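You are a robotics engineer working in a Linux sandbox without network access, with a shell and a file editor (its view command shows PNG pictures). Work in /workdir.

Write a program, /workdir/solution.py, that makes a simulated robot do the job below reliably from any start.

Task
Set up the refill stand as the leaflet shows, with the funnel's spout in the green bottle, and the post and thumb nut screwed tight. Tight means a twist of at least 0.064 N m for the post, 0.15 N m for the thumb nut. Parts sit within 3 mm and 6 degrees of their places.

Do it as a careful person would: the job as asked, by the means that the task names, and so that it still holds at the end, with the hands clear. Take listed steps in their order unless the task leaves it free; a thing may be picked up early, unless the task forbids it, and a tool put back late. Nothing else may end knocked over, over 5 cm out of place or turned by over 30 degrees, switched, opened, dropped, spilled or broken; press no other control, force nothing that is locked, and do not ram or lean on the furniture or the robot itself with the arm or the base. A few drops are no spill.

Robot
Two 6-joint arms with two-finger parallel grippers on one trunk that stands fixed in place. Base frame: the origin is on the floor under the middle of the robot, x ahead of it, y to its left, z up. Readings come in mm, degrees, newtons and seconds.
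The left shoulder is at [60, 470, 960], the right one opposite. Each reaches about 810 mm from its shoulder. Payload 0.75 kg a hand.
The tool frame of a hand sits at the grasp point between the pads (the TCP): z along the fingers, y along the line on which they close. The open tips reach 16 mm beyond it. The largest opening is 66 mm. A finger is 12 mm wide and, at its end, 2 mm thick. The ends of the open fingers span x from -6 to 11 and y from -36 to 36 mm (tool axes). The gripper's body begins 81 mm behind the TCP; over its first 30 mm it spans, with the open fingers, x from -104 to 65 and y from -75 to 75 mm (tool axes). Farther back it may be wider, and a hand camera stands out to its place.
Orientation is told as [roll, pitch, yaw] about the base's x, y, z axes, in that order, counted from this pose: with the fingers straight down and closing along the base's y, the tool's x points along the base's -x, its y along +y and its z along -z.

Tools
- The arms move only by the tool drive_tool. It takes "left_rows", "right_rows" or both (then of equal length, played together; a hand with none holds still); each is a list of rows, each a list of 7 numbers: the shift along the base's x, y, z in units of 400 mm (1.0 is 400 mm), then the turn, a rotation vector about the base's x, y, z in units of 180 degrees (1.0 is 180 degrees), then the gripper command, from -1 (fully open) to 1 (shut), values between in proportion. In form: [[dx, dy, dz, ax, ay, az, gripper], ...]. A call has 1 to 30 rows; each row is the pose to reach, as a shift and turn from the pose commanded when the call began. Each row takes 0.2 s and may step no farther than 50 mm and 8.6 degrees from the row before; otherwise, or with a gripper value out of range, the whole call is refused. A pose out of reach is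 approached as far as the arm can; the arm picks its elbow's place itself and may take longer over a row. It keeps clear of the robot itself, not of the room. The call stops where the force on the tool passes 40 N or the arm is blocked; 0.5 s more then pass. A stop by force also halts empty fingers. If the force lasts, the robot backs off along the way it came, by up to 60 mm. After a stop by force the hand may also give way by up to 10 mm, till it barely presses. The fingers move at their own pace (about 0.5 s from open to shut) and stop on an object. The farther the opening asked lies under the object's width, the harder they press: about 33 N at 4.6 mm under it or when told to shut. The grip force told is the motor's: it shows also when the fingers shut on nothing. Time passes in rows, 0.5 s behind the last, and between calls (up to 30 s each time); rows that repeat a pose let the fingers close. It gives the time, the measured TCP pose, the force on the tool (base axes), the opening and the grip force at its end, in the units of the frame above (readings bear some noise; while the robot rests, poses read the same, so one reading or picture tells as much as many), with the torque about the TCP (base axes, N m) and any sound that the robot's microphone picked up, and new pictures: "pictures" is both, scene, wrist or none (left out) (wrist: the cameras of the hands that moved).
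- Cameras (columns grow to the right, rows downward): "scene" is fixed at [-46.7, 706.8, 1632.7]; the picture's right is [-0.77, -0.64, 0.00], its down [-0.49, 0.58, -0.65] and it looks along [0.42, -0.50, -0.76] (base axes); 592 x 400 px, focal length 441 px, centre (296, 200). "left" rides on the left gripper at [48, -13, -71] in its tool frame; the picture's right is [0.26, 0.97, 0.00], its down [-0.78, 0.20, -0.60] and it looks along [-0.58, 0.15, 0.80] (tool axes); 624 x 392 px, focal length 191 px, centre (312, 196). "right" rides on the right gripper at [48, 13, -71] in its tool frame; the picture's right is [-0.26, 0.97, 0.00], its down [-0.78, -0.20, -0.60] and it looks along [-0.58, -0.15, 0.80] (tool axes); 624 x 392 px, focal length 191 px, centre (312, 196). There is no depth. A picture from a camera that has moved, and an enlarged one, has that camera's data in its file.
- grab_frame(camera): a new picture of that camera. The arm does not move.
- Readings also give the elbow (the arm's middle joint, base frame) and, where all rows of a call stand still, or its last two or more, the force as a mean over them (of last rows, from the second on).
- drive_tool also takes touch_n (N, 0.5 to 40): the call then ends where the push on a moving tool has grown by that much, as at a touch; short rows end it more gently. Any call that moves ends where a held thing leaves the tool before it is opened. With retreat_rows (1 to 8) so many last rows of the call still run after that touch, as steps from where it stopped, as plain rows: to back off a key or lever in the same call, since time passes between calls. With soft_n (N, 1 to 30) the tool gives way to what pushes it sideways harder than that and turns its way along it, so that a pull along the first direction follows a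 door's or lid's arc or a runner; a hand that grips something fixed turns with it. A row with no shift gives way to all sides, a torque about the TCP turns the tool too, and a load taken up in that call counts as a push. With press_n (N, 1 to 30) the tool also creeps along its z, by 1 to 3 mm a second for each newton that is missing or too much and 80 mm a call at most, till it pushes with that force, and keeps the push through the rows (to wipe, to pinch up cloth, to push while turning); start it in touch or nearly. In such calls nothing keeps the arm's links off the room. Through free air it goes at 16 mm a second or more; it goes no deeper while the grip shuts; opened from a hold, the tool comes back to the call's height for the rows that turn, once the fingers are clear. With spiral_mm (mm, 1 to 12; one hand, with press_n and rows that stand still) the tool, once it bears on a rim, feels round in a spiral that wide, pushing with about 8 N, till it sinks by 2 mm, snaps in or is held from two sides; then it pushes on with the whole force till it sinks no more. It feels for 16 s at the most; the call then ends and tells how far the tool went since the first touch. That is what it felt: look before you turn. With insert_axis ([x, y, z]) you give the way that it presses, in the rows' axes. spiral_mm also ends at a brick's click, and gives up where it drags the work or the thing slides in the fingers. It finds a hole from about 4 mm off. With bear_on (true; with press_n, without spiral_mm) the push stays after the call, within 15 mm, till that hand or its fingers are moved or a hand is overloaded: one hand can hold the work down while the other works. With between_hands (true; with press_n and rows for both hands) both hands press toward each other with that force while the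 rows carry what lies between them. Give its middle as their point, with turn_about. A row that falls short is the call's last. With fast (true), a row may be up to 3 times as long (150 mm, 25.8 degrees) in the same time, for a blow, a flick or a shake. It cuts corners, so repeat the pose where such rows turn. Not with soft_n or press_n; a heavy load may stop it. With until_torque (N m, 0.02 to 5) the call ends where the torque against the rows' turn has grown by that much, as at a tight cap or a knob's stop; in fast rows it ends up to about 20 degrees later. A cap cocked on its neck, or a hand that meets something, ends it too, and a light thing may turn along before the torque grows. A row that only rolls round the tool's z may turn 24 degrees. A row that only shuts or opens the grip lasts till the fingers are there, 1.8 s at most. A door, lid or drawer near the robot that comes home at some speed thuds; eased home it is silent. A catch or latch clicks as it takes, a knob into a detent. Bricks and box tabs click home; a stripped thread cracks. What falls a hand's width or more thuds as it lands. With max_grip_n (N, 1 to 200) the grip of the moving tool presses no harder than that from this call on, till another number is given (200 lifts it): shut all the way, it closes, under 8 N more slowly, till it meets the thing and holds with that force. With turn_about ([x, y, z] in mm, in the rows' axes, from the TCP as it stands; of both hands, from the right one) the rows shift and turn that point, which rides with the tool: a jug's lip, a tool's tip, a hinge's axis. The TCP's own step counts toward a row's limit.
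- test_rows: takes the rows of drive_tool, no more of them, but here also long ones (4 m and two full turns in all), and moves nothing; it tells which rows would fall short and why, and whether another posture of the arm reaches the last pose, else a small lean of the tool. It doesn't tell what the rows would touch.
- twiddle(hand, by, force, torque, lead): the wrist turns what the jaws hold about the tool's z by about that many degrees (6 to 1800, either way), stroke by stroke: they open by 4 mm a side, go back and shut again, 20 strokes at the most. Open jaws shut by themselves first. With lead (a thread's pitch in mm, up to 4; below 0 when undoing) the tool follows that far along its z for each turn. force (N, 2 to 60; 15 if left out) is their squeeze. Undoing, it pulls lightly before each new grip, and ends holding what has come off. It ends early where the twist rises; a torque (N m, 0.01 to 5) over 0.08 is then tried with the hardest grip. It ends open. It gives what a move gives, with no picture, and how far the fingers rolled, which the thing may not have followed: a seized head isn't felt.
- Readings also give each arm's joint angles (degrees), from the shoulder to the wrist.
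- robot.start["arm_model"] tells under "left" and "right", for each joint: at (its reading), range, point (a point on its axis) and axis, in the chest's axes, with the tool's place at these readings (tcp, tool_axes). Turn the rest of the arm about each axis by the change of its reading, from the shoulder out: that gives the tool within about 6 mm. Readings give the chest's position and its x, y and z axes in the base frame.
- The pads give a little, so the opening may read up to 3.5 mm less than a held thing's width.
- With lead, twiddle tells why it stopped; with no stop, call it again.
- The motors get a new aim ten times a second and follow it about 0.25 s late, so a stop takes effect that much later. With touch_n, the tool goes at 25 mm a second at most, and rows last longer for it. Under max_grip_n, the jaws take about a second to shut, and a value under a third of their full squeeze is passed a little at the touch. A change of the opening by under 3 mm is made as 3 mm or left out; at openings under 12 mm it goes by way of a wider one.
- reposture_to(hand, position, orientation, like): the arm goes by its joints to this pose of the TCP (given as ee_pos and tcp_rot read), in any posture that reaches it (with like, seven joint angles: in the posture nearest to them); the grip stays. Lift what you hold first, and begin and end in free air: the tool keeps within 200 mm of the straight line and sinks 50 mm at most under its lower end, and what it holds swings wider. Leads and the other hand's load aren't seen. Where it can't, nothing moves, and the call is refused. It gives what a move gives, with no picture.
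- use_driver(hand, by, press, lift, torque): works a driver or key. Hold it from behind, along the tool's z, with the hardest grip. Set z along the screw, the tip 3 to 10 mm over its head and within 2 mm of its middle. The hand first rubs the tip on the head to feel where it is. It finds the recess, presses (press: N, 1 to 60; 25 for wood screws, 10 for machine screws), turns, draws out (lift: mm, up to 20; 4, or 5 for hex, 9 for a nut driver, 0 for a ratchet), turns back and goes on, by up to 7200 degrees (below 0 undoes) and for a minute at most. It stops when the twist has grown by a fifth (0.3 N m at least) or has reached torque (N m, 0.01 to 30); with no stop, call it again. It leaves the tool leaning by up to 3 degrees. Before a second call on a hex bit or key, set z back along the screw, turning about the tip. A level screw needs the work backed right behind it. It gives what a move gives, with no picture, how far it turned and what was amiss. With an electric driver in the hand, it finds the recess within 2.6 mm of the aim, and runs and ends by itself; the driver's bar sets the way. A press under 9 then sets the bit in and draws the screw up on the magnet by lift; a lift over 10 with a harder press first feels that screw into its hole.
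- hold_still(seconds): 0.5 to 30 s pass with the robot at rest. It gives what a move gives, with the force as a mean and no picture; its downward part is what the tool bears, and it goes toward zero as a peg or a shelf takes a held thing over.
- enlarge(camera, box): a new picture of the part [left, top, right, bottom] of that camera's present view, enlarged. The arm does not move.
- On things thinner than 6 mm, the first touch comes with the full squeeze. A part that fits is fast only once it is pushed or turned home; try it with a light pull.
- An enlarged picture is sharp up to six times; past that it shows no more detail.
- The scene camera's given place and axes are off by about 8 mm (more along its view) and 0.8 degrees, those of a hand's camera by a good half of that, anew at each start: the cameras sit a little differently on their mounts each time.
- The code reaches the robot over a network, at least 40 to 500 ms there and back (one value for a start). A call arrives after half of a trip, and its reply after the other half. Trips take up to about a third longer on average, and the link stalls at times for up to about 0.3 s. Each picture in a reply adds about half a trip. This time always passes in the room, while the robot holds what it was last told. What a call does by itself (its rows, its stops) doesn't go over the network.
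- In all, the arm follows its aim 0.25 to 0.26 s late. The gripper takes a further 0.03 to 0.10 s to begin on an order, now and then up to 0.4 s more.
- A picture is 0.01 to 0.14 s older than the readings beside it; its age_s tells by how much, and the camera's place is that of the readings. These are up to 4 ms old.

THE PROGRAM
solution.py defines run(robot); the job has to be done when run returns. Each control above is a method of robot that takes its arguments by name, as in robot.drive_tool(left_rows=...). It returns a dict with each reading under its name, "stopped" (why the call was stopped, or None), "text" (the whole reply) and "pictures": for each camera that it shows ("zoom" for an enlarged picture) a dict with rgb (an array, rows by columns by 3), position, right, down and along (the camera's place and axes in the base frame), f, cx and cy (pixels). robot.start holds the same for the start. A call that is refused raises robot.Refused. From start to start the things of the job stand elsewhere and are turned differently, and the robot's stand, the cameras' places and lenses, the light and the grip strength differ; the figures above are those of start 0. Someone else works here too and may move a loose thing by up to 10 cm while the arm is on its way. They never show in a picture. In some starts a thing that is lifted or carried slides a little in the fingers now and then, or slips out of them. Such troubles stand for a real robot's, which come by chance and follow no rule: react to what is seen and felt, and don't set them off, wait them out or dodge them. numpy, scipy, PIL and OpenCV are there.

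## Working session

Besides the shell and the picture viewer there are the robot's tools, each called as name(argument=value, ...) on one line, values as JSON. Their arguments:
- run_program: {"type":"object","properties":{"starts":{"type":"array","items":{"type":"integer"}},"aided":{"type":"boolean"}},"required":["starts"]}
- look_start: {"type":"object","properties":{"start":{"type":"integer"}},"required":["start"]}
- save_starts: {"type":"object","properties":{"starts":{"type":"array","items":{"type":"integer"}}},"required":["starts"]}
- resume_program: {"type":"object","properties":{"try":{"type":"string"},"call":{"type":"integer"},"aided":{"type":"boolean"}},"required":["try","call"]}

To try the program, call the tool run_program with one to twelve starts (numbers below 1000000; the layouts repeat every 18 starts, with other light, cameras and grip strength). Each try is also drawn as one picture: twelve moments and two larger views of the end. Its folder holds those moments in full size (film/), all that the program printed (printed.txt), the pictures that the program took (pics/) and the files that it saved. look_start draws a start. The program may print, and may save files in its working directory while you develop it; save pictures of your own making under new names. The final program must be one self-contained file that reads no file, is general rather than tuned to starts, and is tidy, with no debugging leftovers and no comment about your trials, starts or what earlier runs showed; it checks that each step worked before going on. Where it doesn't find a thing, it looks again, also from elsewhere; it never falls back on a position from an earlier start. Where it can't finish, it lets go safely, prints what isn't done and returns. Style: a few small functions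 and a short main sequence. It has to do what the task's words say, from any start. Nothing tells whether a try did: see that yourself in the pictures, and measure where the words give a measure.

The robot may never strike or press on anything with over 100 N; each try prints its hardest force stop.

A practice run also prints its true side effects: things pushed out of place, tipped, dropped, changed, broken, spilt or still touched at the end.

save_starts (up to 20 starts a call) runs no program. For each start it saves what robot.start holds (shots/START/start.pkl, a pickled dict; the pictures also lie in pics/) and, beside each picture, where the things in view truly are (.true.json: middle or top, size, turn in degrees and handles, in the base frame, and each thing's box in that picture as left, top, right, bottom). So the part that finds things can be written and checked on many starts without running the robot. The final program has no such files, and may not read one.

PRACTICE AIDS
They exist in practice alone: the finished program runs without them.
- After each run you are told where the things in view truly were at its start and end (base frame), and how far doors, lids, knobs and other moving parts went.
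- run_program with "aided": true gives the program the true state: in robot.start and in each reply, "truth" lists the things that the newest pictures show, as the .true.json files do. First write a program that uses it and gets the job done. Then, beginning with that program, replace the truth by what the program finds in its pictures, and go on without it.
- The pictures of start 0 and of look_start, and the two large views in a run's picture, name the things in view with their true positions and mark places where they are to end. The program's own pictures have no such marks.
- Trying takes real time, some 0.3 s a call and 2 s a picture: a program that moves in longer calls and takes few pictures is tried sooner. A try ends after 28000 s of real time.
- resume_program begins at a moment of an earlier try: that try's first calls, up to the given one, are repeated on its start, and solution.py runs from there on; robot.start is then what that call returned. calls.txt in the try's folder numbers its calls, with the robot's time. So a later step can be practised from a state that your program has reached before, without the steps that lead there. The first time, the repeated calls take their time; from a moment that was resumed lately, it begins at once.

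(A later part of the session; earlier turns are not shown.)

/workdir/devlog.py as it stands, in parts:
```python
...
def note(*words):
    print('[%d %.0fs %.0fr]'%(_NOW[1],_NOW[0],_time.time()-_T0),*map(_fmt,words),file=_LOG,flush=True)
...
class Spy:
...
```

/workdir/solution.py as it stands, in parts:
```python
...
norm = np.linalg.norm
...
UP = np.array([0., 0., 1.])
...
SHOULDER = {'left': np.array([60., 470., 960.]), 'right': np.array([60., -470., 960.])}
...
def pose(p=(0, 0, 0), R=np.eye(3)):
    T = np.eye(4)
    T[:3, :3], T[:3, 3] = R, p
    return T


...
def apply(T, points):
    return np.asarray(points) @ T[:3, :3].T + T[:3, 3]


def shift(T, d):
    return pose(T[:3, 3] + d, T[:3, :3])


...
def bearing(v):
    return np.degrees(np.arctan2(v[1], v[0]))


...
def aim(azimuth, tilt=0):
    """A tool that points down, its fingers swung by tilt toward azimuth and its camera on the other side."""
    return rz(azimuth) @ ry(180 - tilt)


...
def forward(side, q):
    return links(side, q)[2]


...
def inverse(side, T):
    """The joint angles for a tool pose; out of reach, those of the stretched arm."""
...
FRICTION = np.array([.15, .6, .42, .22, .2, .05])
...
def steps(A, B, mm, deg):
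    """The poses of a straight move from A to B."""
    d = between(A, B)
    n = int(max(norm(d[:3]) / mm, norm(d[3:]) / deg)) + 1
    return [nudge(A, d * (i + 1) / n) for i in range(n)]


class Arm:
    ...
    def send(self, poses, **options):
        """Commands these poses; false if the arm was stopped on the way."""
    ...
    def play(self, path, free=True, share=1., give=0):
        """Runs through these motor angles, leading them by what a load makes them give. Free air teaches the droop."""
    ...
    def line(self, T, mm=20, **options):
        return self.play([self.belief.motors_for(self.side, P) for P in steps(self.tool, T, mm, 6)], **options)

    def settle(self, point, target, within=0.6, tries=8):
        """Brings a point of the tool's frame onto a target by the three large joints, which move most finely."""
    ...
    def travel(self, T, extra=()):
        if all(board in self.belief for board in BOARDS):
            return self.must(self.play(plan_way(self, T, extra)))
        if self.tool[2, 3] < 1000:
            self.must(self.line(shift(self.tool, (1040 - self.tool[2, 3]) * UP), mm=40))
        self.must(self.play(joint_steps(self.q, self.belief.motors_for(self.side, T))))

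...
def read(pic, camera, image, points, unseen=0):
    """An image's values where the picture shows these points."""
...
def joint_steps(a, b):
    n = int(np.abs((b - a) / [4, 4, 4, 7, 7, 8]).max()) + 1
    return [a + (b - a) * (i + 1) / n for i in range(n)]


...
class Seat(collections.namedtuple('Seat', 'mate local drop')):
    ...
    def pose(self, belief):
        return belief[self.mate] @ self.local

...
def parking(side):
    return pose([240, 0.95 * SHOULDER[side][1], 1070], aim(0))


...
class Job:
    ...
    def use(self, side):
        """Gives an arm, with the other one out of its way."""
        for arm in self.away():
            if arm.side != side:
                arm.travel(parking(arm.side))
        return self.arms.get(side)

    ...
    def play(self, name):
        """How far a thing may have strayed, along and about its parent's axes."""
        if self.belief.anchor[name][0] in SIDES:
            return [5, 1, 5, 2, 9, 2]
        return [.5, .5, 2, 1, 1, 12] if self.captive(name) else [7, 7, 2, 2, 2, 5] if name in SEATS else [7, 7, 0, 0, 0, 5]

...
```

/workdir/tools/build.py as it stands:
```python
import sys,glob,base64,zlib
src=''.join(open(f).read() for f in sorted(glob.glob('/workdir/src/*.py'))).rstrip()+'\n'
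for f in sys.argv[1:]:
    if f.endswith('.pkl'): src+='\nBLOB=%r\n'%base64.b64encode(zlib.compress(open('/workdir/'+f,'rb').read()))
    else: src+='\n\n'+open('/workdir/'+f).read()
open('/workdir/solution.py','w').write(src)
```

```bash
cd /workdir && cat src/g_plan.py src/g_push.py devlog.py t59.py
```

```text
# ---------------------------------------------------------------- planning grasps and ways

# For each part: the heights at which it may be held, each with its width there.
GRIPS = {'post': [(131, 12), (103, 12), (50, 12)], 'sleeve': [(106, 22), (85, 22), (40, 22)], 'cup': [(18, 58), (6, 58)],
         'bottle': [(68, 38), (52, 38), (22, 38)], 'ring arm': [(21, 28), (25, 28), (9, 28)], 'thumb nut': [(10.5, 28), (4, 28)],
         'funnel': [(78, 58), (41, 29.6)], 'strainer': [(19, 58), (4, 52)], 'lid': [(22.5, 18), (2, 46.6)]}
LEANS = 0, 10, -10, 20, -20, 30, -30, 45, -45, 60, -60, 75, -75, 90, -90
AZIMUTHS = range(0, 360, 15)
HULLS = [ConvexHull(h).equations for h in FINGER + PALM]
BEYOND = np.vstack([grid((-156, 180), (156, 300), 12) + z * UP for z in (20, 50, 80)])
PLATFORM = grid((100, 180), (-700, 700), 20) + 836 * UP
SWEEP = surface([lathe((25, 150), (42, 184), (62, 196), (66, 230), (82, 244), (117, 259), (117, 312), (55, 315),
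                       (55, 400))], 12)


def hand_hulls(gap):
    return [(hull + [0, gap / 2, 0]) * [1, side, 1] for hull in FINGER for side in (-1, 1)] + PALM


def hand_skin(T, gap):
    """Points all over a hand."""
    return apply(T, np.vstack([np.linspace(a, b, int(norm(b - a) / 14) + 2)
                               for hull in hand_hulls(gap) for a, b in itertools.combinations(hull, 2)]))


def hand_room(T, gap, points):
    """How clear a hand is of these points; its body is given a wider berth than its fingers."""
    p, room = apply(inv(T), points), 99
    p = p[(p[:, 2] < 45) & (np.abs(p[:, 1]) < 105) & (p[:, 0] < 95) & (p[:, 0] > -180)]
    p[:, 1] = np.abs(p[:, 1])
    for k, planes in enumerate(HULLS):
        offset, berth = (gap / 2, 0) if k < len(FINGER) else (0, 4)
        outside = planes[:, :3] @ p.T + (planes[:, 3] - planes[:, 1] * offset)[:, None]
        room = min(room, outside.max(0).min(initial=99) - berth)
    return room


class Scene:
    """What a hand has to keep clear of, as points; the things named are left out."""

    def __init__(self, belief, *without, extra=()):
        self.world = {n: T for n, T in belief.world().items() if n not in without}
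        skins = [apply(T, SKIN[n]) for n, T in self.world.items()]
        points = np.vstack([apply(self.world['post board'], BEYOND), PLATFORM, *skins, *extra])
        self.points = points[points[:, 2] > TABLE + BOARD + 2]
        self.tree = cKDTree(self.points)
        self.boards = [(inv(self.world[b]), SHAPES[b][0][1][1, :2]) for b in BOARDS]

    def above_floor(self, points):
        over = sum((np.abs(apply(T, points)[:, :2]) < half + 4).all(1) for T, half in self.boards)
        return (points[:, 2] - TABLE - BOARD * over).min()

    def hand(self, T, gap):
        hulls = [apply(T, hull) for hull in hand_hulls(gap)]
        clear = min(self.above_floor(np.vstack(hulls[:4])) + 2, self.above_floor(np.vstack(hulls[4:])) - 6)
        return clear if clear < 0 else min(clear, hand_room(T, gap, self.points))

    def thing(self, name, T):
        points = apply(T, SKIN[name][::2])
        return min(self.tree.query(points, distance_upper_bound=40)[0].min() - 2, self.above_floor(points))


def opening(width):
    return min(66, width + 22)


def hold(height, width, azimuth, tilt):
    """The tool's pose in the frame of a part that it holds at this height; a thin part is held by the very tips."""
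    R = aim(azimuth, tilt)
    return pose(height * UP - R @ [2.5, 0, max(8, 19 - width / 2)], R)


def backed(T, distance):
    return shift(T, -distance * T[:3, 2])


def strain(belief, side, poses):
    """How awkward these poses are for an arm; infinite if one is out of its reach."""
    room = min(leeway(belief.motors_for(side, T)) for T in poses)
    return np.inf if room < 0 else max(0, 14 - room) ** 2 / 30


def stance(belief, sides, scene, tool, lift, gap, grace=0):
    """For each arm, what it costs to come to this pose with the fingers open and to rise from it by lift."""
    if tool[2, 2] > 0.2:
        return np.full(len(sides), np.inf)
    poses = [tool, backed(tool, 50), shift(tool, lift * UP), backed(tool, 20)]
    reach, clear = np.array([strain(belief, side, poses[:3]) for side in sides]), 99
    for T in poses if reach.min() < np.inf else []:
        clear = min(clear, scene.hand(T, gap) + grace)
        if clear < 1.5:
            return reach + np.inf
    return reach + 30 / clear


def rise(belief, name, T):
    """How far a part is lifted from a pose to get it clear."""
    scene = Scene(belief, name)
    return 15 + next((h for h in range(15, 200, 10) if scene.thing(name, shift(T, h * UP)) > 6), 15)


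Plan = collections.namedtuple('Plan', 'cost side grasp width giver meeting', defaults=[None] * 5)


def grasp_costs(belief, name, T, grips, leans, lift=None):
    """For each lean and grip: its own cost, its width, its grasps all round, and what each costs each arm at T."""
    scene, lift = Scene(belief, name, extra=[apply(T, SKIN[name])]), lift or rise(belief, name, T)
    for tilt, (k, (height, width)) in itertools.product(leans, enumerate(grips)):
        grasps = [hold(height, width, azimuth, tilt) for azimuth in AZIMUTHS]
        costs = np.array([stance(belief, SIDES, scene, T @ G, lift, opening(width)) for G in grasps])
        yield abs(tilt) / 12 + 2 * k + 2 * (tilt < 0), width, grasps, costs


def seat_costs(belief, name, seat):
    """The same in a seat, into which a round part goes at any turn."""
    for own, width, grasps, costs in grasp_costs(belief, name, seat.pose(belief), GRIPS[name][:-1], LEANS, seat.drop + 15):
        yield own, width, grasps, costs if name == 'ring arm' else np.tile(costs.min(0), (len(costs), 1))


def plan_move(belief, name, start, seat):
    """The easiest way for one hand to take a part from start and lower it into a seat; or None."""
    best, picks = Plan(np.inf), grasp_costs(belief, name, start, GRIPS[name][:-1], LEANS)
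    for (own, width, grasps, place), pick in zip(seat_costs(belief, name, seat), picks):
        cost = own + pick[3] + place
        a, s = np.unravel_index(cost.argmin(), cost.shape)
        best = min(best, Plan(cost.min(), SIDES[s], grasps[a], width), key=lambda plan: plan.cost)
        if own > best.cost:
            break
    return best if best.side else None


def plan_meeting(belief, name, giver, taker):
    """What it costs the hands to meet in the air on a part with these grasps, and the giver's pose there."""
    scene, best, across = Scene(belief, name), (np.inf, None), -np.sign(SHOULDER[giver.side][1])
    for place, azimuth, tilt, roll in itertools.product([(310, 0, 1020), (350, 0, 1130)], (60, 90, 120), (30, 60, 90),
                                                        range(0, 360, 30)):
        give = pose(place, aim(across * azimuth, tilt) @ rz(roll))
        take = give @ inv(giver.grasp) @ taker.grasp
        if (give[1, 2] - take[1, 2]) * across > 1:
            cost = sum(strain(belief, p.side, [T, backed(T, 55)]) for p, T in ((giver, give), (taker, take)))
            if cost < best[0] and min(scene.hand(T, 66) for T in (give, take)) > 15:
                best = cost, give
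    return best


def plan_relay(belief, name, start, seat):
    """A way for one hand to take a part from start and pass it to the other, which lowers it into a seat; or None."""
    def plans(options, k):
        return [Plan(own * k + costs[a, s], SIDES[s], grasps[a], width)
                for own, width, grasps, costs in options for a, s in zip(*np.nonzero(costs < np.inf))]

    givers = plans(grasp_costs(belief, name, start, GRIPS[name], range(-165, 181, 15)), 0)
    takers, pairs = plans(seat_costs(belief, name, seat), 1), []
    for giver in sorted(givers, key=lambda p: p.cost - 8 * p.grasp[2, 2])[:40:2]:
        skin = np.vstack([hand_skin(giver.grasp, gap) for gap in (giver.width, opening(giver.width))])
        for taker in takers:
            facing = giver.grasp[:3, 2] @ taker.grasp[:3, 2]
            if taker.side != giver.side and facing < 0.1:
                pairs.append((giver.cost + taker.cost + 8 * facing, giver, taker, skin))
    found = []
    for cost, giver, taker, skin in sorted(pairs, key=lambda pair: pair[0]):
        if len(found) < 12 and all(hand_room(backed(taker.grasp, back), gap, skin) > 7
                                   for back, gap in ((0, taker.width), (0, opening(taker.width)), (25, 66))):
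            extra, meeting = plan_meeting(belief, name, giver, taker)
            found.append(taker._replace(cost=cost + extra, giver=giver, meeting=meeting))
    return min((plan for plan in found if plan.cost < np.inf), key=lambda plan: plan.cost, default=None)


def plan_place(arm, seat):
    """The easiest pose of the tool, in the seat's frame, that has the held part in the seat; or None."""
    belief, name = arm.belief, arm.held
    goal, grasp = seat.pose(belief), inv(belief[name]) @ arm.tool
    scene = Scene(belief, name, extra=[apply(goal, SKIN[name])])
    options = [pose(R=rz(a)) @ grasp for a in ([0] if name == 'ring arm' else range(0, 360, 5))]
    costs = [stance(belief, [arm.side], scene, goal @ G, seat.drop + 15, opening(arm.gap), 3)[0] for G in options]
    note('place', min(costs))
    return options[int(np.argmin(costs))] if min(costs) < np.inf else None


def plan_steady(belief, side):
    """The easiest pose, in the ring arm's frame, for holding the ring while the other hand turns the thumb nut."""
    scene = Scene(belief, extra=[apply(belief['post'], SWEEP)])
    options = [shift(hold(5, 46, a, tilt), [RECESS - STUD, 0, 0]) for a in AZIMUTHS for tilt in (-45, -55, -65, 75, 90)]
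    costs = [stance(belief, [side], scene, belief['ring arm'] @ G, 0, 66)[0] + 3 * abs(G[0, 1]) for G in options]
    note('steady', min(costs))
    if min(costs) == np.inf:
        raise Trouble('the ring cannot be held')
    return options[int(np.argmin(costs))]


def plan_twist(belief, side, name):
    """The pose, in a threaded part's frame, in which the last joint is on its axis and in the middle of its range."""
    options = [pose((GRIPS[name][0][0] + 8.5) * UP, aim(a)) for a in AZIMUTHS]
    return min(options, key=lambda G: abs(belief.motors_for(side, belief[name] @ G)[5]))


def plan_views(belief, side, place):
    """Poses from which a hand's camera sees a place from up to three sides."""
    scene, poses = Scene(belief), []
    for azimuth in bearing(place - SHOULDER[side]) + np.array([-40, 0, 40]):
        for distance, tilt in itertools.product((260, 330, 400), (-15, -35, 5)):
            R = aim(azimuth, tilt)
            T = pose(place - R @ (distance * ry(-47)[:, 2] + belief.mount[side][:3, 3]), R)
            if strain(belief, side, [T]) < 3 and scene.hand(T, 66) > 25 and T[2, 3] > TABLE + 150:
                poses.append(T)
                break
    return poses


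def joint_steps(a, b):
    n = int(np.abs((b - a) / [4, 4, 4, 7, 7, 8]).max()) + 1
    return [a + (b - a) * (i + 1) / n for i in range(n)]


def plan_way(arm, T, extra=()):
    """Motor angles that take the hand, and what it holds, well clear of everything to T."""
    belief, side = arm.belief, arm.side
    other = hand_skin(belief[OTHER[side]], 50)
    scene, goal = Scene(belief, arm.held, extra=[other, *extra]), belief.motors_for(side, T)
    errors, carried = belief.x[belief.slot[side]], arm.held and inv(arm.tool) @ belief[arm.held]

    def clear(q):
        tool = true_tool(side, q, errors)[0]
        return min(scene.hand(tool, arm.gap), scene.thing(arm.held, tool @ carried) if arm.held else 99)

    def raised(T, height, inward):
        toward = (SHOULDER[side] - T[:3, 3]) * [1, 1, 0]
        return belief.motors_for(side, shift(T, height * UP + inward * toward / norm(toward)))

    wanted, best = min(22, clear(arm.q) - 1, clear(goal) - 1), (-np.inf, None)
    halfway = true_tool(side, (arm.q + goal) / 2, errors)[0]
    top = max(arm.tool[2, 3], T[2, 3])
    routes = [[]]
    for height, inward in itertools.product((0, 35, 70, 110, 160, 220), (0, 50, 120)):
        ends = [raised(P, top + height - P[2, 3], inward) for P in (arm.tool, halfway, T)]
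        routes += [ends[:1], ends[1:2], ends[2:], ends[::2], ends]
    for via in routes:
        if all(leeway(q) > -3 for q in via):
            stops = [arm.q, *via, goal]
            path, least = [q for a, b in zip(stops, stops[1:]) for q in joint_steps(a, b)], np.inf
            for q in path:
                least = min(least, clear(q))
                if least <= best[0]:
                    break
            best = max(best, (least, path), key=lambda b: b[0])
            if least >= wanted:
                break
    if best[0] < min(wanted, 4):
        raise Trouble('no clear way for the %s hand' % side)
    return best[1]


# ---------------------------------------------------------------- planning where the foot is pushed

# The pushes, each a place and a direction: against the foot's sides, then with its stud in the fingers.
FLANKS = ([[(x, 50 * s, 0), (0, -s, 0)] for x in (-66, -30, 0, 30, 66) for s in (-1, 1)]
          + [[(85 * s, y, 0), (-s, 0, 0)] for y in (-30, 0, 30) for s in (-1, 1)])
PUSHES = np.array(FLANKS + [[(STUD, 0, 0), rz(a)[:, 0]] for a in range(0, 360, 30)])
BY_STUD = np.arange(len(PUSHES)) >= len(FLANKS)
LENGTHS = np.array([12, 24, 36, 50, 65])
GYRATION = 80.
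STANDOFF = 9
SHUT_FINGERS = [(-2, 8.5), (-2, 2), [16]], [(-5.5, 10.5), (-6.4, 6.4), [6]]


def pushed(place, direction, length):
    """The foot's pose, in its own frame, after a finger has pushed a place on its side this far."""
    R = np.eye(3)
    for _ in range(4):
        R = rz(np.degrees(length / 4 * np.cross(R @ place, direction)[2] / (GYRATION ** 2 + place @ place))) @ R
    return pose(place + direction * length - R @ place, R)


PUSHED = np.array([[pushed(*side, length) for length in LENGTHS] for side in PUSHES])


def foot_gaps(feet, points):
    """How far the foot, in each of these poses, is from each of the points as seen from above."""
    local = (points[:, :2] - feet[..., None, :2, 3]) @ feet[..., :2, :2]
    out = np.abs(local) - SHAPES['foot'][0][1][1, :2]
    return norm(np.maximum(out, 0), axis=-1) + np.minimum(out.max(-1), 0)


def awkwardness(feet, margin=0):
    """How far the foot is from where the right hand can screw and the left hand can serve the recess and the ring."""
    stud, recess = (feet[..., :2, 3] + x * feet[..., :2, 0] for x in (STUD, RECESS))
    yaw = np.degrees(np.arctan2(feet[..., 1, 0], feet[..., 0, 0]))
    excess = [1.5 * (np.abs(wrap(yaw - 112)) - 75), norm(stud - SHOULDER['right'][:2], axis=-1) - 530,
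              norm(recess - SHOULDER['left'][:2], axis=-1) - 675, 245 - recess[..., 0]]
    return np.maximum(np.array(excess) + margin, 0).sum(0)


def shadow(belief, names):
    """Points that cover these things as seen from above."""
    points = np.vstack([apply(belief[n], SKIN[n]) for n in names if n in belief] + [np.full((1, 3), 1e4)])
    return np.unique((points * [1, 1, 0] / 6).round(), axis=0) * 6


def loose_parts(belief):
    return [name for name in GRIPS if name in belief and belief.anchor[name][0] is None]


def within_reach(foot):
    """For each push, whether a hand can make it: fingers that pull toward the shoulder can't lean away from it."""
    out = apply(foot, PUSHES[:, 0])[:, :2] - np.array([SHOULDER[side][:2] for side in SIDES])[:, None]
    outward = (out * (PUSHES[:, 1] @ foot[:2, :3].T)).sum(-1) / norm(out, axis=-1)
    limit = np.where(BY_STUD, 630, np.interp(outward, [-1, -0.4, 0, 0.7], [545, 560, 620, 660]))
    return (norm(out, axis=-1) < limit).any(0)


def marks(foot):
    """For each push, numbers that tell where on the table it starts and which way it goes."""
    return np.c_[apply(foot, PUSHES[:, 0]), 60 * PUSHES[:, 1] @ foot[:3, :3].T]


def push_series(belief, barred=()):
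    """A short series of pushes, each with its length, that gets the foot as near to a handy place as may be.

    Pushes like those whose marks are barred are left out."""
    foot, loose, boards = belief['foot'], shadow(belief, [*loose_parts(belief), 'leaflet']), shadow(belief, BOARDS)
    front = min(boards[:, 0].min() - 30, shadow(belief, ['foot'])[:, 0].min() - 12)
    walls = np.vstack([loose, boards, grid((front, front), (-400, 300), 12)])
    crowd = cKDTree(np.vstack([loose, apply(belief['post board'], BEYOND)])[:, :2])
    room = min(10, foot_gaps(foot, walls).min() - 1)
    built = len(belief.family('foot')) > 1
    beam, best = [(foot, [])], (2 * awkwardness(foot) + 60 * (awkwardness(foot) > 0), [])
    for depth in range(1, 11):
        options, cells = [], {}
        for T, series in beam if best[0] > 10 * depth else []:
            feet, finger = T @ PUSHED, apply(T, PUSHES[:, 0] - 14 * PUSHES[:, 1])[:, :2]
            gaps = foot_gaps(feet, walls[foot_gaps(T, walls) < 90]).min(-1, initial=99)
            usable = (crowd.query(finger)[0] > 16) & within_reach(T) & (finger[:, 0] > 205) & ~(BY_STUD & built)
            for mark in barred:
                usable &= norm(marks(T) - mark, axis=1) > 28
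            cost = 2 * awkwardness(feet, 10) + 60 * (awkwardness(feet) > 0) + 0.6 * np.maximum(0, 22 - gaps) + 10 * depth
            allowed = np.nonzero((np.minimum.accumulate(gaps, axis=1) > room) & usable[:, None])
            options += [(cost[k, n], feet[k, n], series + [(k, LENGTHS[n])]) for k, n in zip(*allowed)]
        for cost, T, series in sorted(options, key=lambda o: o[0]):
            if len(cells) < 30:
                cells.setdefault((*(T[:2, 3] // 18), bearing(T[:, 0]) // 7), (T, series))
                best = min(best, (cost, series))
        beam = list(cells.values())
    return best[1]


def push_poses(push, outward):
    """The tool's poses for a push, in the foot's frame, with their costs. Slanting fingers would ride over its edge."""
    place, direction = PUSHES[push]
    for lean, tilt, quarter in itertools.product((0, 8, 16, 25), (0, 12, -12, 25), range(4)):
        R = rz(outward) @ ry(-lean) @ rz(-outward) @ aim(bearing(direction) + 90 * quarter, tilt)
        end, shank = (np.array(list(itertools.product(*span))) @ R.T for span in SHUT_FINGERS)
        wedge = max(0, (shank @ direction).max() - (end @ direction).max())
        if BY_STUD[push] and quarter % 2 and not tilt:
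            yield lean / 4, pose(place + 22 * UP - R @ [3, 0, 14], R)
        elif not BY_STUD[push] and wedge < 2.3:
            tip = place - direction * (STANDOFF + (end @ direction).max() + wedge) - R[:, 2] * 16 * (1 - np.abs(direction))
            yield (lean + abs(tilt)) / 8 + 1.5 * wedge, pose([tip[0], tip[1], 5 - end[:, 2].min()], R)


def plan_push(belief, push, length):
    """The easiest pose of a hand, in the foot's frame, from which it makes a push; or None."""
    foot, best, gap = belief['foot'], Plan(np.inf), 26 * BY_STUD[push]
    now, later = Scene(belief, 'foot'), Scene(belief, *belief.family('foot'))
    for side in SIDES:
        for cost, start in push_poses(push, bearing(PUSHES[push, 0] - apply(inv(foot), SHOULDER[side]))):
            for scene, way in (now, 0), (later, (STANDOFF + length) / 2), (later, STANDOFF + length):
                if cost < best.cost:
                    cost += stance(belief, [side], scene, foot @ shift(start, way * PUSHES[push, 1]), 50, gap)[0] / 3
            best = min(best, Plan(cost, side, start, gap), key=lambda plan: plan.cost)
    return best if best.side else None
import pickle, time as _time
np.set_printoptions(precision=2, suppress=True, linewidth=200)
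_SH={'stand foot':'foot','spacer sleeve':'sleeve','ring arm':'ring arm','bottle cup':'cup','refill bottle':'bottle','funnel lid':'lid','thumb nut':'thumb nut','post board':'post board','funnel board':'funnel board','funnel':'funnel','post':'post','strainer':'strainer'}
_LOG=open('log.txt','w');_T0=_time.time();_NOW=[0.,0];_TRUTH={};_LOOKS=[]
def _fmt(w):
    if isinstance(w,dict): return '{'+' '.join('%s:%.2f'%(k.replace(' board','B').replace(' ',''),v) for k,v in w.items())+'}'
    if isinstance(w,(float,np.floating)): return '%.2f'%w
    return str(w)
def note(*words):
    print('[%d %.0fs %.0fr]'%(_NOW[1],_NOW[0],_time.time()-_T0),*map(_fmt,words),file=_LOG,flush=True)
_CAP=[2300]
class _Cap(BaseException): pass
class Spy:
    def __init__(self,robot): self.r=robot;self.start=robot.start;self.Refused=robot.Refused
    def __getattr__(self,n):
        f=getattr(self.r,n)
        def g(**k):
            r=f(**k);_NOW[1]+=1;_NOW[0]=r.get('time',_NOW[0])
            for t in r.get('truth') or []:
                if t['name'] in _SH and 'size' in t: _TRUTH[_SH[t['name']]]=dict(t,at=_NOW[1])
            if r.get('stopped') and 'torque grew' not in r['stopped']: note('STOPPED',n,r['stopped'])
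            for line in r['text'].split('\n'):
                if 'sound' in line or 'heard' in line: note('SOUND',line)
                elif line and not line.startswith(('left_','right_','chest','time','stopped')) and 'joints allow' not in line and n in('drive_tool','reposture_to'): note('TEXT',n,line[:200])
            if _NOW[1]>_CAP[0]: _CAP[0]=1e9;note('CAPPED');raise _Cap()
            return r
        return g
def _draw(pic,cam,world):
    im=pic.rgb.copy()
    for n in world:
        e,_=visible_edges(pic,cam,n,world)
        for uv,o in zip(pic.pixels(apply(inv(cam)@world[n],e[:,:3])),e[:,9]):
            cv2.circle(im,tuple((uv*16).round().astype(int).tolist()),9,(255,0,255) if o else (0,255,255),-1,cv2.LINE_AA,4)
    return im
_look=Arm.look
def _spylook(self,*spots,**k):
    before=self.belief.state()
    sc=_look(self,*spots,**k);n=_NOW[1]
    note('look',self.side,sc)
    cam=self.belief.camera(self.pics[0])[0]
    pickle.dump(dict(pics=[dict(rgb=cv2.imencode('.png',p.rgb,[16,1])[1],f=p.f,cx=p.centre[0]+.5,cy=p.centre[1]+.5) for p in self.pics],side=self.side,q=self.q,gap=self.gap,before=before,after=self.belief.state(),motors=dict(self.belief.motors),mount=self.belief.mount,truth=dict(_TRUTH)),open('look%04d.pkl'%n,'wb'))
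    return sc
Arm.look=_spylook
def compare(B,*names):
    for n in names or list(B.anchor):
        if n in _TRUTH and n in B:
            t=_TRUTH[n];T=B[n];mid=(SKIN[n].max(0)+SKIN[n].min(0))/2
            note('   ',n,'err',apply(T,mid)-t['centre'],'tilt %.1f/%s'%(angle(T[:3,2],UP),t['tilt']),'yaw %.1f/%s'%(bearing(T[:,0]),t['yaw']),t['centre'],'@',t['at'])
def status(a,*w):
    r=a.reply;note(*w,'tool',a.tool[:3,3],'gap',a.gap,'F',r[a.side+'_force'],'M',r[a.side+'_moment'],'grip',r[a.side+'_grasp_force'])
_views=Job.views
def _spyviews(self,side,which):
    pics=_views(self,side,which)
    pickle.dump(dict(pics=[dict(rgb=cv2.imencode('.png',p.rgb,[16,1])[1],f=p.f,cx=p.centre[0]+.5,cy=p.centre[1]+.5,q=p.motors) for p in pics],side=side,gap=self.arms[side].gap,state=self.belief.state(),motors=dict(self.belief.motors),mount=self.belief.mount,truth=dict(_TRUTH)),open('views%04d.pkl'%_NOW[1],'wb'))
    return pics
Job.views=_spyviews
def checkpoint(J,label):
    J.arms['left'].robot.hold_still(seconds=.5)
    st=dict(belief=J.belief.__dict__,arms={s:{k:v for k,v in a.__dict__.items() if k not in('robot','belief','pics','reply')} for s,a in J.arms.items()},job={k:v for k,v in J.__dict__.items() if k not in('belief','arms')},call=_NOW[1])
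    pickle.dump(st,open('state%04d.pkl'%_NOW[1],'wb'));note('CHECKPOINT',label,_NOW[1])
def revive(robot,blob):
    import base64,zlib
    st=pickle.loads(zlib.decompress(base64.b64decode(blob)));J=Job.__new__(Job);J.__dict__.update(st['job']);_NOW[1]=st['call']
    J.belief=Belief();J.belief.__dict__.update(st['belief']);J.arms={}
    for s,d in st['arms'].items():
        a=J.arms[s]=Arm.__new__(Arm);a.__dict__.update(d);a.robot=robot;a.belief=J.belief;a.reply=robot.start
    return J
def _spystep(verb):
    f=getattr(Job,verb)
    def g(self,name):
        f(self,name);self.done.add((verb,name))
        compare(self.belief,*({name:0,'foot':0} if verb not in('survey','inspect') else ()));checkpoint(self,verb+' '+name)
    setattr(Job,verb,g)
for _v in ('survey','position','mount','screw','inspect'): _spystep(_v)
_recover=Job.recover
def _spyrecover(self,lost,failures):
    self.pending=(lost,failures);checkpoint(self,'trouble');self.pending=None
    try: _recover(self,lost,failures)
    finally: compare(self.belief,*[n for n in self.belief.world() if n==lost or n in _TRUTH and norm(apply(self.belief[n],(SKIN[n].max(0)+SKIN[n].min(0))/2)-_TRUTH[n]['centre'])>12]or['foot'])
Job.recover=_spyrecover
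_run=run;_Job=Job
def run(robot):
    global Job
    robot=Spy(robot)
    if 'BLOB' in globals():
        J=revive(robot,BLOB)
        if 'experiment' in globals(): return experiment(J)
        Job=lambda r:J
        if getattr(J,'pending',None):
            with contextlib.suppress(Trouble): J.recover(*J.pending)
    _CAP[0]+=_NOW[1]
    try: _run(robot)
    except _Cap: print('capped')
    finally: note('END cpu',_time.process_time())
import sys,glob,numpy as np
np.set_printoptions(precision=2,suppress=True,linewidth=170)
A=[]
for d in sorted(glob.glob('runs/%s_*'%sys.argv[1])):
    R=[]
    for l in open(d+'/log.txt'):
        if 'band' in l or 'TEXT' in l: print(d[5:],l.split('] ',1)[1].strip())
        if 'trial' in l: w=l.split();R.append([w[4]=='left']+[float(x) for x in w[5:]])
    R=np.array(R);A.append(R)
    for m in sorted(set(R[:,1])): print('    mode',m,np.sqrt((R[R[:,1]==m,2:]**2).mean(0)))
R=np.vstack(A)
for m in sorted(set(R[:,1])): print('ALL mode',m,'rms',np.sqrt((R[R[:,1]==m,2:]**2).mean(0)),'max',np.abs(R[R[:,1]==m,2:]).max(0))
```

```bash
cd /workdir && export OMP_NUM_THREADS=1 && cat > exp.py <<'EOF'
def run(robot):
    robot=Spy(robot);J=Job(robot);rng=np.random.default_rng(1);B=J.belief
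    F0=FRICTION.copy()
    for side,place in (('left',(330,-40,900)),('right',(380,-110,950))):
        a=J.use(side);place=np.array(place)+[0,0,130]
        T=pose(place,aim(bearing(place-SHOULDER[side]),10));a.play(joint_steps(a.q,inverse(side,T)))
        q0=a.q.copy();leads=[]
        for s in (1,-1,1,-1,1,-1,1):
            G=forward(side,q0+s*2.4);a.send(steps(a.sent,G,15,3)+[G]);leads.append((q0+s*2.4-a.q)*s)
        leads=np.array(leads[1:]);F=leads.mean(0);note('band',side,F,'sd',np.sqrt((leads[::2].var(0)+leads[1::2].var(0))/2))
        for k in range(27):
            mode=k%3;FRICTION[:]=np.maximum(F,0.03) if mode==2 else F0
            P=shift(T,rng.uniform(-25,25,3)*[1,1,0]);a.line(shift(P,25*UP+rng.uniform(-15,15,3)*[1,1,0]),mm=20)
            a.line(shift(P,4.5*UP+rng.normal(0,1.2,3)*[1,1,0]),mm=6);d0=a.droop.copy();n0=_NOW[1]
            miss=a.settle(70*UP,apply(P,70*UP));n=_NOW[1]-n0;wind=a.droop-d0
            if mode:
                a.slack=np.clip(a.slack+(a.droop-d0)/FRICTION,-1,1);a.droop=d0
            home=shift(a.tool,apply(P,70*UP)-apply(a.tool,70*UP));z=(apply(a.tool,70*UP)-apply(P,70*UP))[2];out=[]
            for _ in range(2):
                a.line(shift(home,(z-7)*UP),mm=4,free=False);e=apply(a.tool,70*UP)-apply(P,70*UP);out+=[norm(e[:2]),e[2]-(z-7)];z=e[2]
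            note('trial',side,mode,miss,n,*out)
        FRICTION[:]=F0
    a.travel(parking('right'));J.arms['left'].travel(parking('left'))
EOF
python3 tools/build.py devlog.py exp.py && python3 -c "import ast;ast.parse(open('solution.py').read())"
```

```text
(no output)
```

run_program(starts=[57], aided=true)

```text
start 57: the program ran to its end; ended at 719 s after 565 calls; force stops 0; side effects: none; picture: runs/035_start57/film.png
truly, at the start (base frame, mm): stand foot middle [296.0, -90.0, 765.0], turned 168.0 degrees; spacer sleeve middle [363.0, -364.0, 815.0], turned -84.0 degrees; ring arm middle [285.0, -246.0, 771.0], turned 82.0 degrees; bottle cup middle [247.0, 281.0, 767.0], turned -167.0 degrees; refill bottle middle [326.0, 208.0, 802.0], turned -74.0 degrees; funnel middle [362.0, 78.0, 798.0], turned -116.0 degrees; strainer middle [267.0, 83.0, 766.0], turned 137.0 degrees; funnel lid middle [241.0, 194.0, 770.0], turned 82.0 degrees; post middle [352.0, -265.0, 839.0], turned -84.0 degrees; thumb nut middle [272.0, -406.0, 763.0], turned 124.0 degrees; funnel board middle [280.0, 171.0, 781.0], turned -84.0 degrees; post board middle [292.0, -317.0, 775.0], turned -84.0 degrees; crumpled wet wipe middle [544.0, -226.0, 762.0], its own corners [[478.0, -187.0, 778.0], [510.0, -263.0, 753.0], [580.0, -280.0, 770.0], [569.0, -183.0, 753.0]], 54% lying open; fresh wet wipe middle [589.0, -341.0, 760.0], its own corners [[514.0, -323.0, 760.0], [514.0, -360.0, 760.0], [664.0, -360.0, 760.0], [664.0, -322.0, 760.0]], 65% lying open; pack of wet wipes middle [590.0, -342.0, 759.0]; plastic basket middle [623.0, -294.0, 788.0], turned -90.0 degrees
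truly, at the end (base frame, mm): stand foot middle [296.0, -90.0, 765.0], turned 168.0 degrees; spacer sleeve middle [363.0, -364.0, 815.0], turned -84.0 degrees; ring arm middle [285.0, -246.0, 771.0], turned 82.0 degrees; bottle cup middle [247.0, 281.0, 767.0], turned -167.0 degrees; refill bottle middle [326.0, 208.0, 802.0], turned -74.0 degrees; funnel middle [362.0, 78.0, 798.0], turned -116.0 degrees; strainer middle [267.0, 83.0, 766.0], turned 137.0 degrees; funnel lid middle [241.0, 194.0, 770.0], turned 82.0 degrees; post middle [352.0, -265.0, 839.0], turned -84.0 degrees; thumb nut middle [272.0, -406.0, 763.0], turned 124.0 degrees; post board middle [292.0, -317.0, 775.0], turned -84.0 degrees; funnel board middle [280.0, 171.0, 781.0], turned -84.0 degrees
truly, parts that move: hand lotion flip lid turns from 0 (shut) to 150 (open) degrees: -0 at the start, -0 to -0 on the way, -0 at the end
```

```bash
cd /workdir && python3 t59.py 035
```

```text
035_start57 band left [-0.03  0.51 -0.77  0.18  0.42  0.28] sd [0.05 0.61 1.35 0.09 0.76 0.02]
035_start57 band right [ 0.07  1.   -0.    0.23  0.32  0.2 ] sd [0.05 0.12 0.12 0.12 0.09 0.09]
    mode 0.0 [1.68 5.6  1.28 3.84 1.59 4.8 ]
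    mode 1.0 [1.59 6.09 1.57 3.81 1.88 4.11]
    mode 2.0 [4.43 7.85 2.7  6.77 2.94 5.2 ]
ALL mode 0.0 rms [1.68 5.6  1.28 3.84 1.59 4.8 ] max [ 5.42  8.    2.27  9.22  2.79 14.64]
ALL mode 1.0 rms [1.59 6.09 1.57 3.81 1.88 4.11] max [ 5.09  8.    4.58 12.01  6.52 12.72]
ALL mode 2.0 rms [4.43 7.85 2.7  6.77 2.94 5.2 ] max [ 9.9   8.    7.66 16.9   8.86  9.  ]
```

run_program(starts=[66,75,81], aided=true)

```text
start 66: the program ran to its end; ended at 778 s after 580 calls; force stops 0; side effects: none; picture: runs/036_start66/film.png
truly, at the start (base frame, mm): stand foot middle [434.0, -105.0, 765.0], turned -158.0 degrees; spacer sleeve middle [478.0, -406.0, 815.0], turned -102.0 degrees; ring arm middle [418.0, -336.0, 771.0], turned -102.0 degrees; bottle cup middle [352.0, 227.0, 768.0], turned -85.0 degrees; refill bottle middle [465.0, 273.0, 802.0], turned 30.0 degrees; funnel middle [510.0, 165.0, 798.0], turned -63.0 degrees; strainer middle [408.0, 70.0, 766.0], turned 128.0 degrees; funnel lid middle [421.0, 175.0, 770.0], turned -85.0 degrees; post middle [499.0, -309.0, 839.0], turned -102.0 degrees; thumb nut middle [338.0, -347.0, 763.0], turned -129.0 degrees; post board middle [426.0, -338.0, 775.0], turned -102.0 degrees; funnel board middle [425.0, 175.0, 781.0], turned -85.0 degrees; crumpled wet wipe middle [694.0, -226.0, 762.0], its own corners [[628.0, -187.0, 778.0], [660.0, -263.0, 753.0], [730.0, -280.0, 770.0], [719.0, -183.0, 753.0]], 54% lying open
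truly, at the end (base frame, mm): stand foot middle [434.0, -105.0, 765.0], turned -158.0 degrees; spacer sleeve middle [478.0, -406.0, 815.0], turned -102.0 degrees; ring arm middle [418.0, -336.0, 771.0], turned -102.0 degrees; bottle cup middle [352.0, 227.0, 768.0], turned -85.0 degrees; refill bottle middle [465.0, 273.0, 802.0], turned 30.0 degrees; funnel middle [510.0, 165.0, 798.0], turned -63.0 degrees; strainer middle [408.0, 70.0, 766.0], turned 128.0 degrees; funnel lid middle [421.0, 175.0, 770.0], turned -85.0 degrees; post middle [499.0, -309.0, 839.0], turned -102.0 degrees; thumb nut middle [338.0, -347.0, 763.0], turned -129.0 degrees; post board middle [426.0, -338.0, 775.0], turned -102.0 degrees

start 75: the program ran to its end; ended at 695 s after 533 calls; force stops 0; side effects: none; picture: runs/036_start75/film.png
truly, at the start (base frame, mm): stand foot middle [296.0, -90.0, 765.0], turned 168.0 degrees; spacer sleeve middle [363.0, -364.0, 815.0], turned -84.0 degrees; ring arm middle [285.0, -246.0, 771.0], turned 82.0 degrees; bottle cup middle [247.0, 281.0, 767.0], turned -167.0 degrees; refill bottle middle [326.0, 208.0, 802.0], turned -74.0 degrees; funnel middle [362.0, 78.0, 798.0], turned -116.0 degrees; strainer middle [267.0, 83.0, 766.0], turned 137.0 degrees; funnel lid middle [241.0, 194.0, 770.0], turned 82.0 degrees; post middle [352.0, -265.0, 839.0], turned -84.0 degrees; thumb nut middle [272.0, -406.0, 763.0], turned 124.0 degrees; funnel board middle [280.0, 171.0, 781.0], turned -84.0 degrees; refill stand leaflet middle [583.0, 141.0, 883.0], turned -85.0 degrees; post board middle [292.0, -317.0, 775.0], turned -84.0 degrees; crumpled wet wipe middle [544.0, -226.0, 762.0], its own corners [[478.0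, -187.0, 778.0], [510.0, -263.0, 753.0], [580.0, -280.0, 770.0], [569.0, -183.0, 753.0]], 54% lying open; fresh wet wipe middle [589.0, -341.0, 760.0], its own corners [[514.0, -323.0, 760.0], [514.0, -360.0, 760.0], [664.0, -360.0, 760.0], [664.0, -322.0, 760.0]], 65% lying open; pack of wet wipes middle [590.0, -342.0, 759.0]
truly, at the end (base frame, mm): stand foot middle [296.0, -90.0, 765.0], turned 168.0 degrees; spacer sleeve middle [363.0, -364.0, 815.0], turned -84.0 degrees; ring arm middle [285.0, -246.0, 771.0], turned 82.0 degrees; bottle cup middle [247.0, 281.0, 767.0], turned -167.0 degrees; refill bottle middle [326.0, 208.0, 802.0], turned -74.0 degrees; funnel middle [362.0, 78.0, 798.0], turned -116.0 degrees; strainer middle [267.0, 83.0, 766.0], turned 137.0 degrees; funnel lid middle [241.0, 194.0, 770.0], turned 82.0 degrees; post middle [352.0, -265.0, 839.0], turned -84.0 degrees; thumb nut middle [272.0, -406.0, 763.0], turned 124.0 degrees; post board middle [292.0, -317.0, 775.0], turned -84.0 degrees; funnel board middle [280.0, 171.0, 781.0], turned -84.0 degrees
truly, parts that move: hand lotion flip lid turns from 0 (shut) to 150 (open) degrees: -0 at the start, -0 to -0 on the way, -0 at the end; foot talc flip lid turns from 0 (shut) to 150 (open) degrees: -0 at the start, -0 to -0 on the way, -0 at the end

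start 81: the program ran to its end; ended at 758 s after 562 calls; force stops 0; side effects: none; picture: runs/036_start81/film.png
truly, at the start (base frame, mm): stand foot middle [442.0, 4.0, 765.0], turned 23.0 degrees; spacer sleeve middle [484.0, -263.0, 815.0], turned -80.0 degrees; ring arm middle [402.0, -301.0, 771.0], turned 129.0 degrees; bottle cup middle [319.0, 319.0, 768.0], turned 95.0 degrees; refill bottle middle [497.0, 308.0, 802.0], turned -87.0 degrees; funnel middle [442.0, 223.0, 798.0], turned -155.0 degrees; strainer middle [337.0, 132.0, 766.0], turned -90.0 degrees; funnel lid middle [315.0, 223.0, 770.0], turned -89.0 degrees; post middle [467.0, -165.0, 839.0], turned -80.0 degrees; thumb nut middle [308.0, -268.0, 762.0], turned 180.0 degrees; post board middle [411.0, -220.0, 775.0], turned -80.0 degrees; funnel board middle [385.0, 223.0, 781.0], turned -96.0 degrees; crumpled wet wipe middle [644.0, -176.0, 762.0], its own corners [[578.0, -137.0, 778.0], [610.0, -213.0, 753.0], [680.0, -230.0, 770.0], [669.0, -133.0, 753.0]], 54% lying open
truly, at the end (base frame, mm): stand foot middle [442.0, 4.0, 765.0], turned 23.0 degrees; spacer sleeve middle [484.0, -263.0, 815.0], turned -80.0 degrees; ring arm middle [402.0, -301.0, 771.0], turned 129.0 degrees; bottle cup middle [319.0, 319.0, 768.0], turned 95.0 degrees; refill bottle middle [497.0, 308.0, 802.0], turned -87.0 degrees; funnel middle [442.0, 223.0, 798.0], turned -155.0 degrees; strainer middle [337.0, 132.0, 766.0], turned -90.0 degrees; funnel lid middle [315.0, 223.0, 770.0], turned -89.0 degrees; post middle [467.0, -165.0, 839.0], turned -80.0 degrees; thumb nut middle [308.0, -268.0, 762.0], turned 180.0 degrees; funnel board middle [385.0, 223.0, 781.0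], turned -96.0 degrees; post board middle [411.0, -220.0, 775.0], turned -80.0 degrees
```

```bash
cd /workdir && python3 t59.py 036; grep -E "trial|band" runs/035_start57/log.txt | cut -d']' -f2 | head -60
```

```text
036_start66 band left [ 0.08  0.7  -0.43  0.17  0.37  0.07] sd [0.07 0.95 0.78 0.09 0.4  0.07]
036_start66 band right [0.11 0.67 0.32 0.19 0.18 0.04] sd [0.08 0.16 0.31 0.09 0.23 0.06]
    mode 0.0 [1.22 6.28 1.3  4.66 1.41 4.47]
    mode 1.0 [1.1  6.71 0.88 3.09 1.02 3.52]
    mode 2.0 [4.7  7.16 2.8  4.61 2.8  4.48]
036_start75 band left [ 0.06  0.32  0.62  0.17 -0.27  0.14] sd [0.1  0.61 1.51 0.12 0.92 0.1 ]
036_start75 TEXT drive_tool left hand out of reach, approached as far as the arm can: row 1 (row 1: the arm is stretched; short by 3.0 mm and 0.0 degrees)
036_start75 band right [0.17 0.66 0.37 0.14 0.12 0.16] sd [0.08 0.34 0.47 0.11 0.28 0.06]
    mode 0.0 [1.7  5.73 1.8  5.78 2.31 7.09]
    mode 1.0 [1.16 5.5  1.3  1.79 1.4  3.43]
    mode 2.0 [ 2.96  6.73  3.18  8.82  3.49 10.88]
036_start81 band left [ 0.07  0.68 -1.18  0.17  0.7   0.15] sd [0.06 0.29 0.79 0.13 0.39 0.12]
036_start81 band right [0.12 0.82 0.25 0.16 0.2  0.14] sd [0.06 0.09 0.11 0.13 0.14 0.16]
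    mode 0.0 [1.32 6.04 1.16 3.11 1.39 2.15]
    mode 1.0 [1.52 6.65 1.12 3.46 1.06 3.98]
    mode 2.0 [5.72 6.75 3.06 3.58 1.89 5.86]
ALL mode 0.0 rms [1.43 6.02 1.45 4.65 1.76 5.  ] max [ 4.59  8.    4.78 19.36  6.24 20.52]
ALL mode 1.0 rms [1.28 6.31 1.11 2.87 1.17 3.65] max [ 4.24  8.    3.34 10.89  2.68  9.77]
ALL mode 2.0 rms [4.6  6.88 3.02 6.11 2.8  7.59] max [13.39  8.   10.07 21.09 12.04 22.83]
 band left [-0.03  0.51 -0.77  0.18  0.42  0.28
 trial left 0 0.45 1 1.38 1.38 1.66 2.14
 trial left 1 0.29 6 1.39 -2.54 0.79 -4.86
 trial left 2 1.82 8 2.00 -0.58 2.40 -1.40
 trial left 0 5.42 8 2.27 7.46 2.79 14.64
 trial left 1 1.08 8 0.74 -2.24 1.44 -1.38
 trial left 2 2.93 8 2.43 -8.22 2.03 -9.00
 trial left 0 3.92 8 1.00 -9.22 2.04 -9.38
 trial left 1 1.79 8 0.29 -2.30 1.32 -2.48
 trial left 2 9.90 8 3.92 -16.90 1.66 -8.91
 trial left 0 0.34 4 1.54 2.00 0.98 0.78
 trial left 1 2.08 8 2.75 -7.99 0.96 -6.83
 trial left 2 7.21 8 7.66 -1.45 8.86 -1.40
 trial left 0 1.59 8 1.66 6.91 2.51 2.17
 trial left 1 0.33 6 0.82 0.72 0.85 0.88
 trial left 2 2.11 8 1.09 -6.34 0.65 -7.30
 trial left 0 0.43 6 1.47 -1.94 1.84 -2.42
 trial left 1 0.80 8 0.11 0.08 0.70 -0.58
 trial left 2 6.30 8 2.92 -5.39 3.41 -5.13
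 trial left 0 0.71 8 0.70 -2.60 0.57 -1.90
 trial left 1 2.38 8 2.27 -3.58 0.88 -3.46
 trial left 2 2.07 8 1.13 -9.79 1.72 -8.89
 trial left 0 0.57 8 0.64 1.58 0.95 2.90
 trial left 1 5.09 8 1.43 0.04 0.85 -0.62
 trial left 2 6.73 8 4.51 -5.08 5.15 -5.09
 trial left 0 0.42 3 1.20 -1.66 0.91 -4.24
 trial left 1 1.60 8 4.58 -12.01 6.52 -12.72
 trial left 2 6.49 8 1.62 -7.70 2.45 -8.29
 band right [ 0.07  1.   -0.    0.23  0.32  0.2 
 trial right 0 0.67 8 0.38 0.68 0.80 -2.64
 trial right 1 0.51 6 0.42 -2.00 0.39 -2.50
 trial right 2 1.45 8 1.62 9.82 1.23 2.44
 trial right 0 0.42 3 1.61 -2.88 2.54 -3.62
 trial right 1 0.60 5 1.23 2.58 0.94 3.20
 trial right 2 3.89 8 0.26 -4.54 0.50 -0.73
 trial right 0 0.67 8 0.91 -1.58 1.27 -2.02
 trial right 1 0.44 1 1.52 0.30 1.65 0.40
 trial right 2 1.79 8 1.43 7.21 2.59 2.60
 trial right 0 0.53 2 0.31 -1.80 0.21 -3.32
 trial right 1 0.24 2 0.66 0.20 0.08 0.40
 trial right 2 0.58 6 0.90 4.56 0.56 -0.61
 trial right 0 0.37 2 1.86 3.68 1.44 3.68
 trial right 1 0.47 8 0.67 -3.28 0.27 -5.36
 trial right 2 1.48 8 1.14 0.36 0.48 -0.52
 trial right 0 0.21 2 1.36 1.90 1.22 1.04
 trial right 1 0.33 2 0.13 -1.34 0.04 -1.22
 trial right 2 1.38 8 0.49 -3.62 0.67 -0.92
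 trial right 0 0.44 2 1.07 1.70 0.80 2.84
 trial right 1 0.55 0 0.05 0.00 2.99 1.64
 trial right 2 5.34 8 0.87 -0.58 0.65 -0.32
 trial right 0 0.19 2 1.09 -2.50 1.64 -2.82
 trial right 1 0.47 3 0.12 0.12 0.41 -0.64
 trial right 2 0.54 7 0.63 1.50 0.88 0.68
 trial right 0 0.59 5 0.81 3.82 1.56 0.10
 trial right 1 0.50 2 0.61 -0.62 0.49 -0.90
 trial right 2 1.54 8 2.25 3.53 2.54 7.30
```

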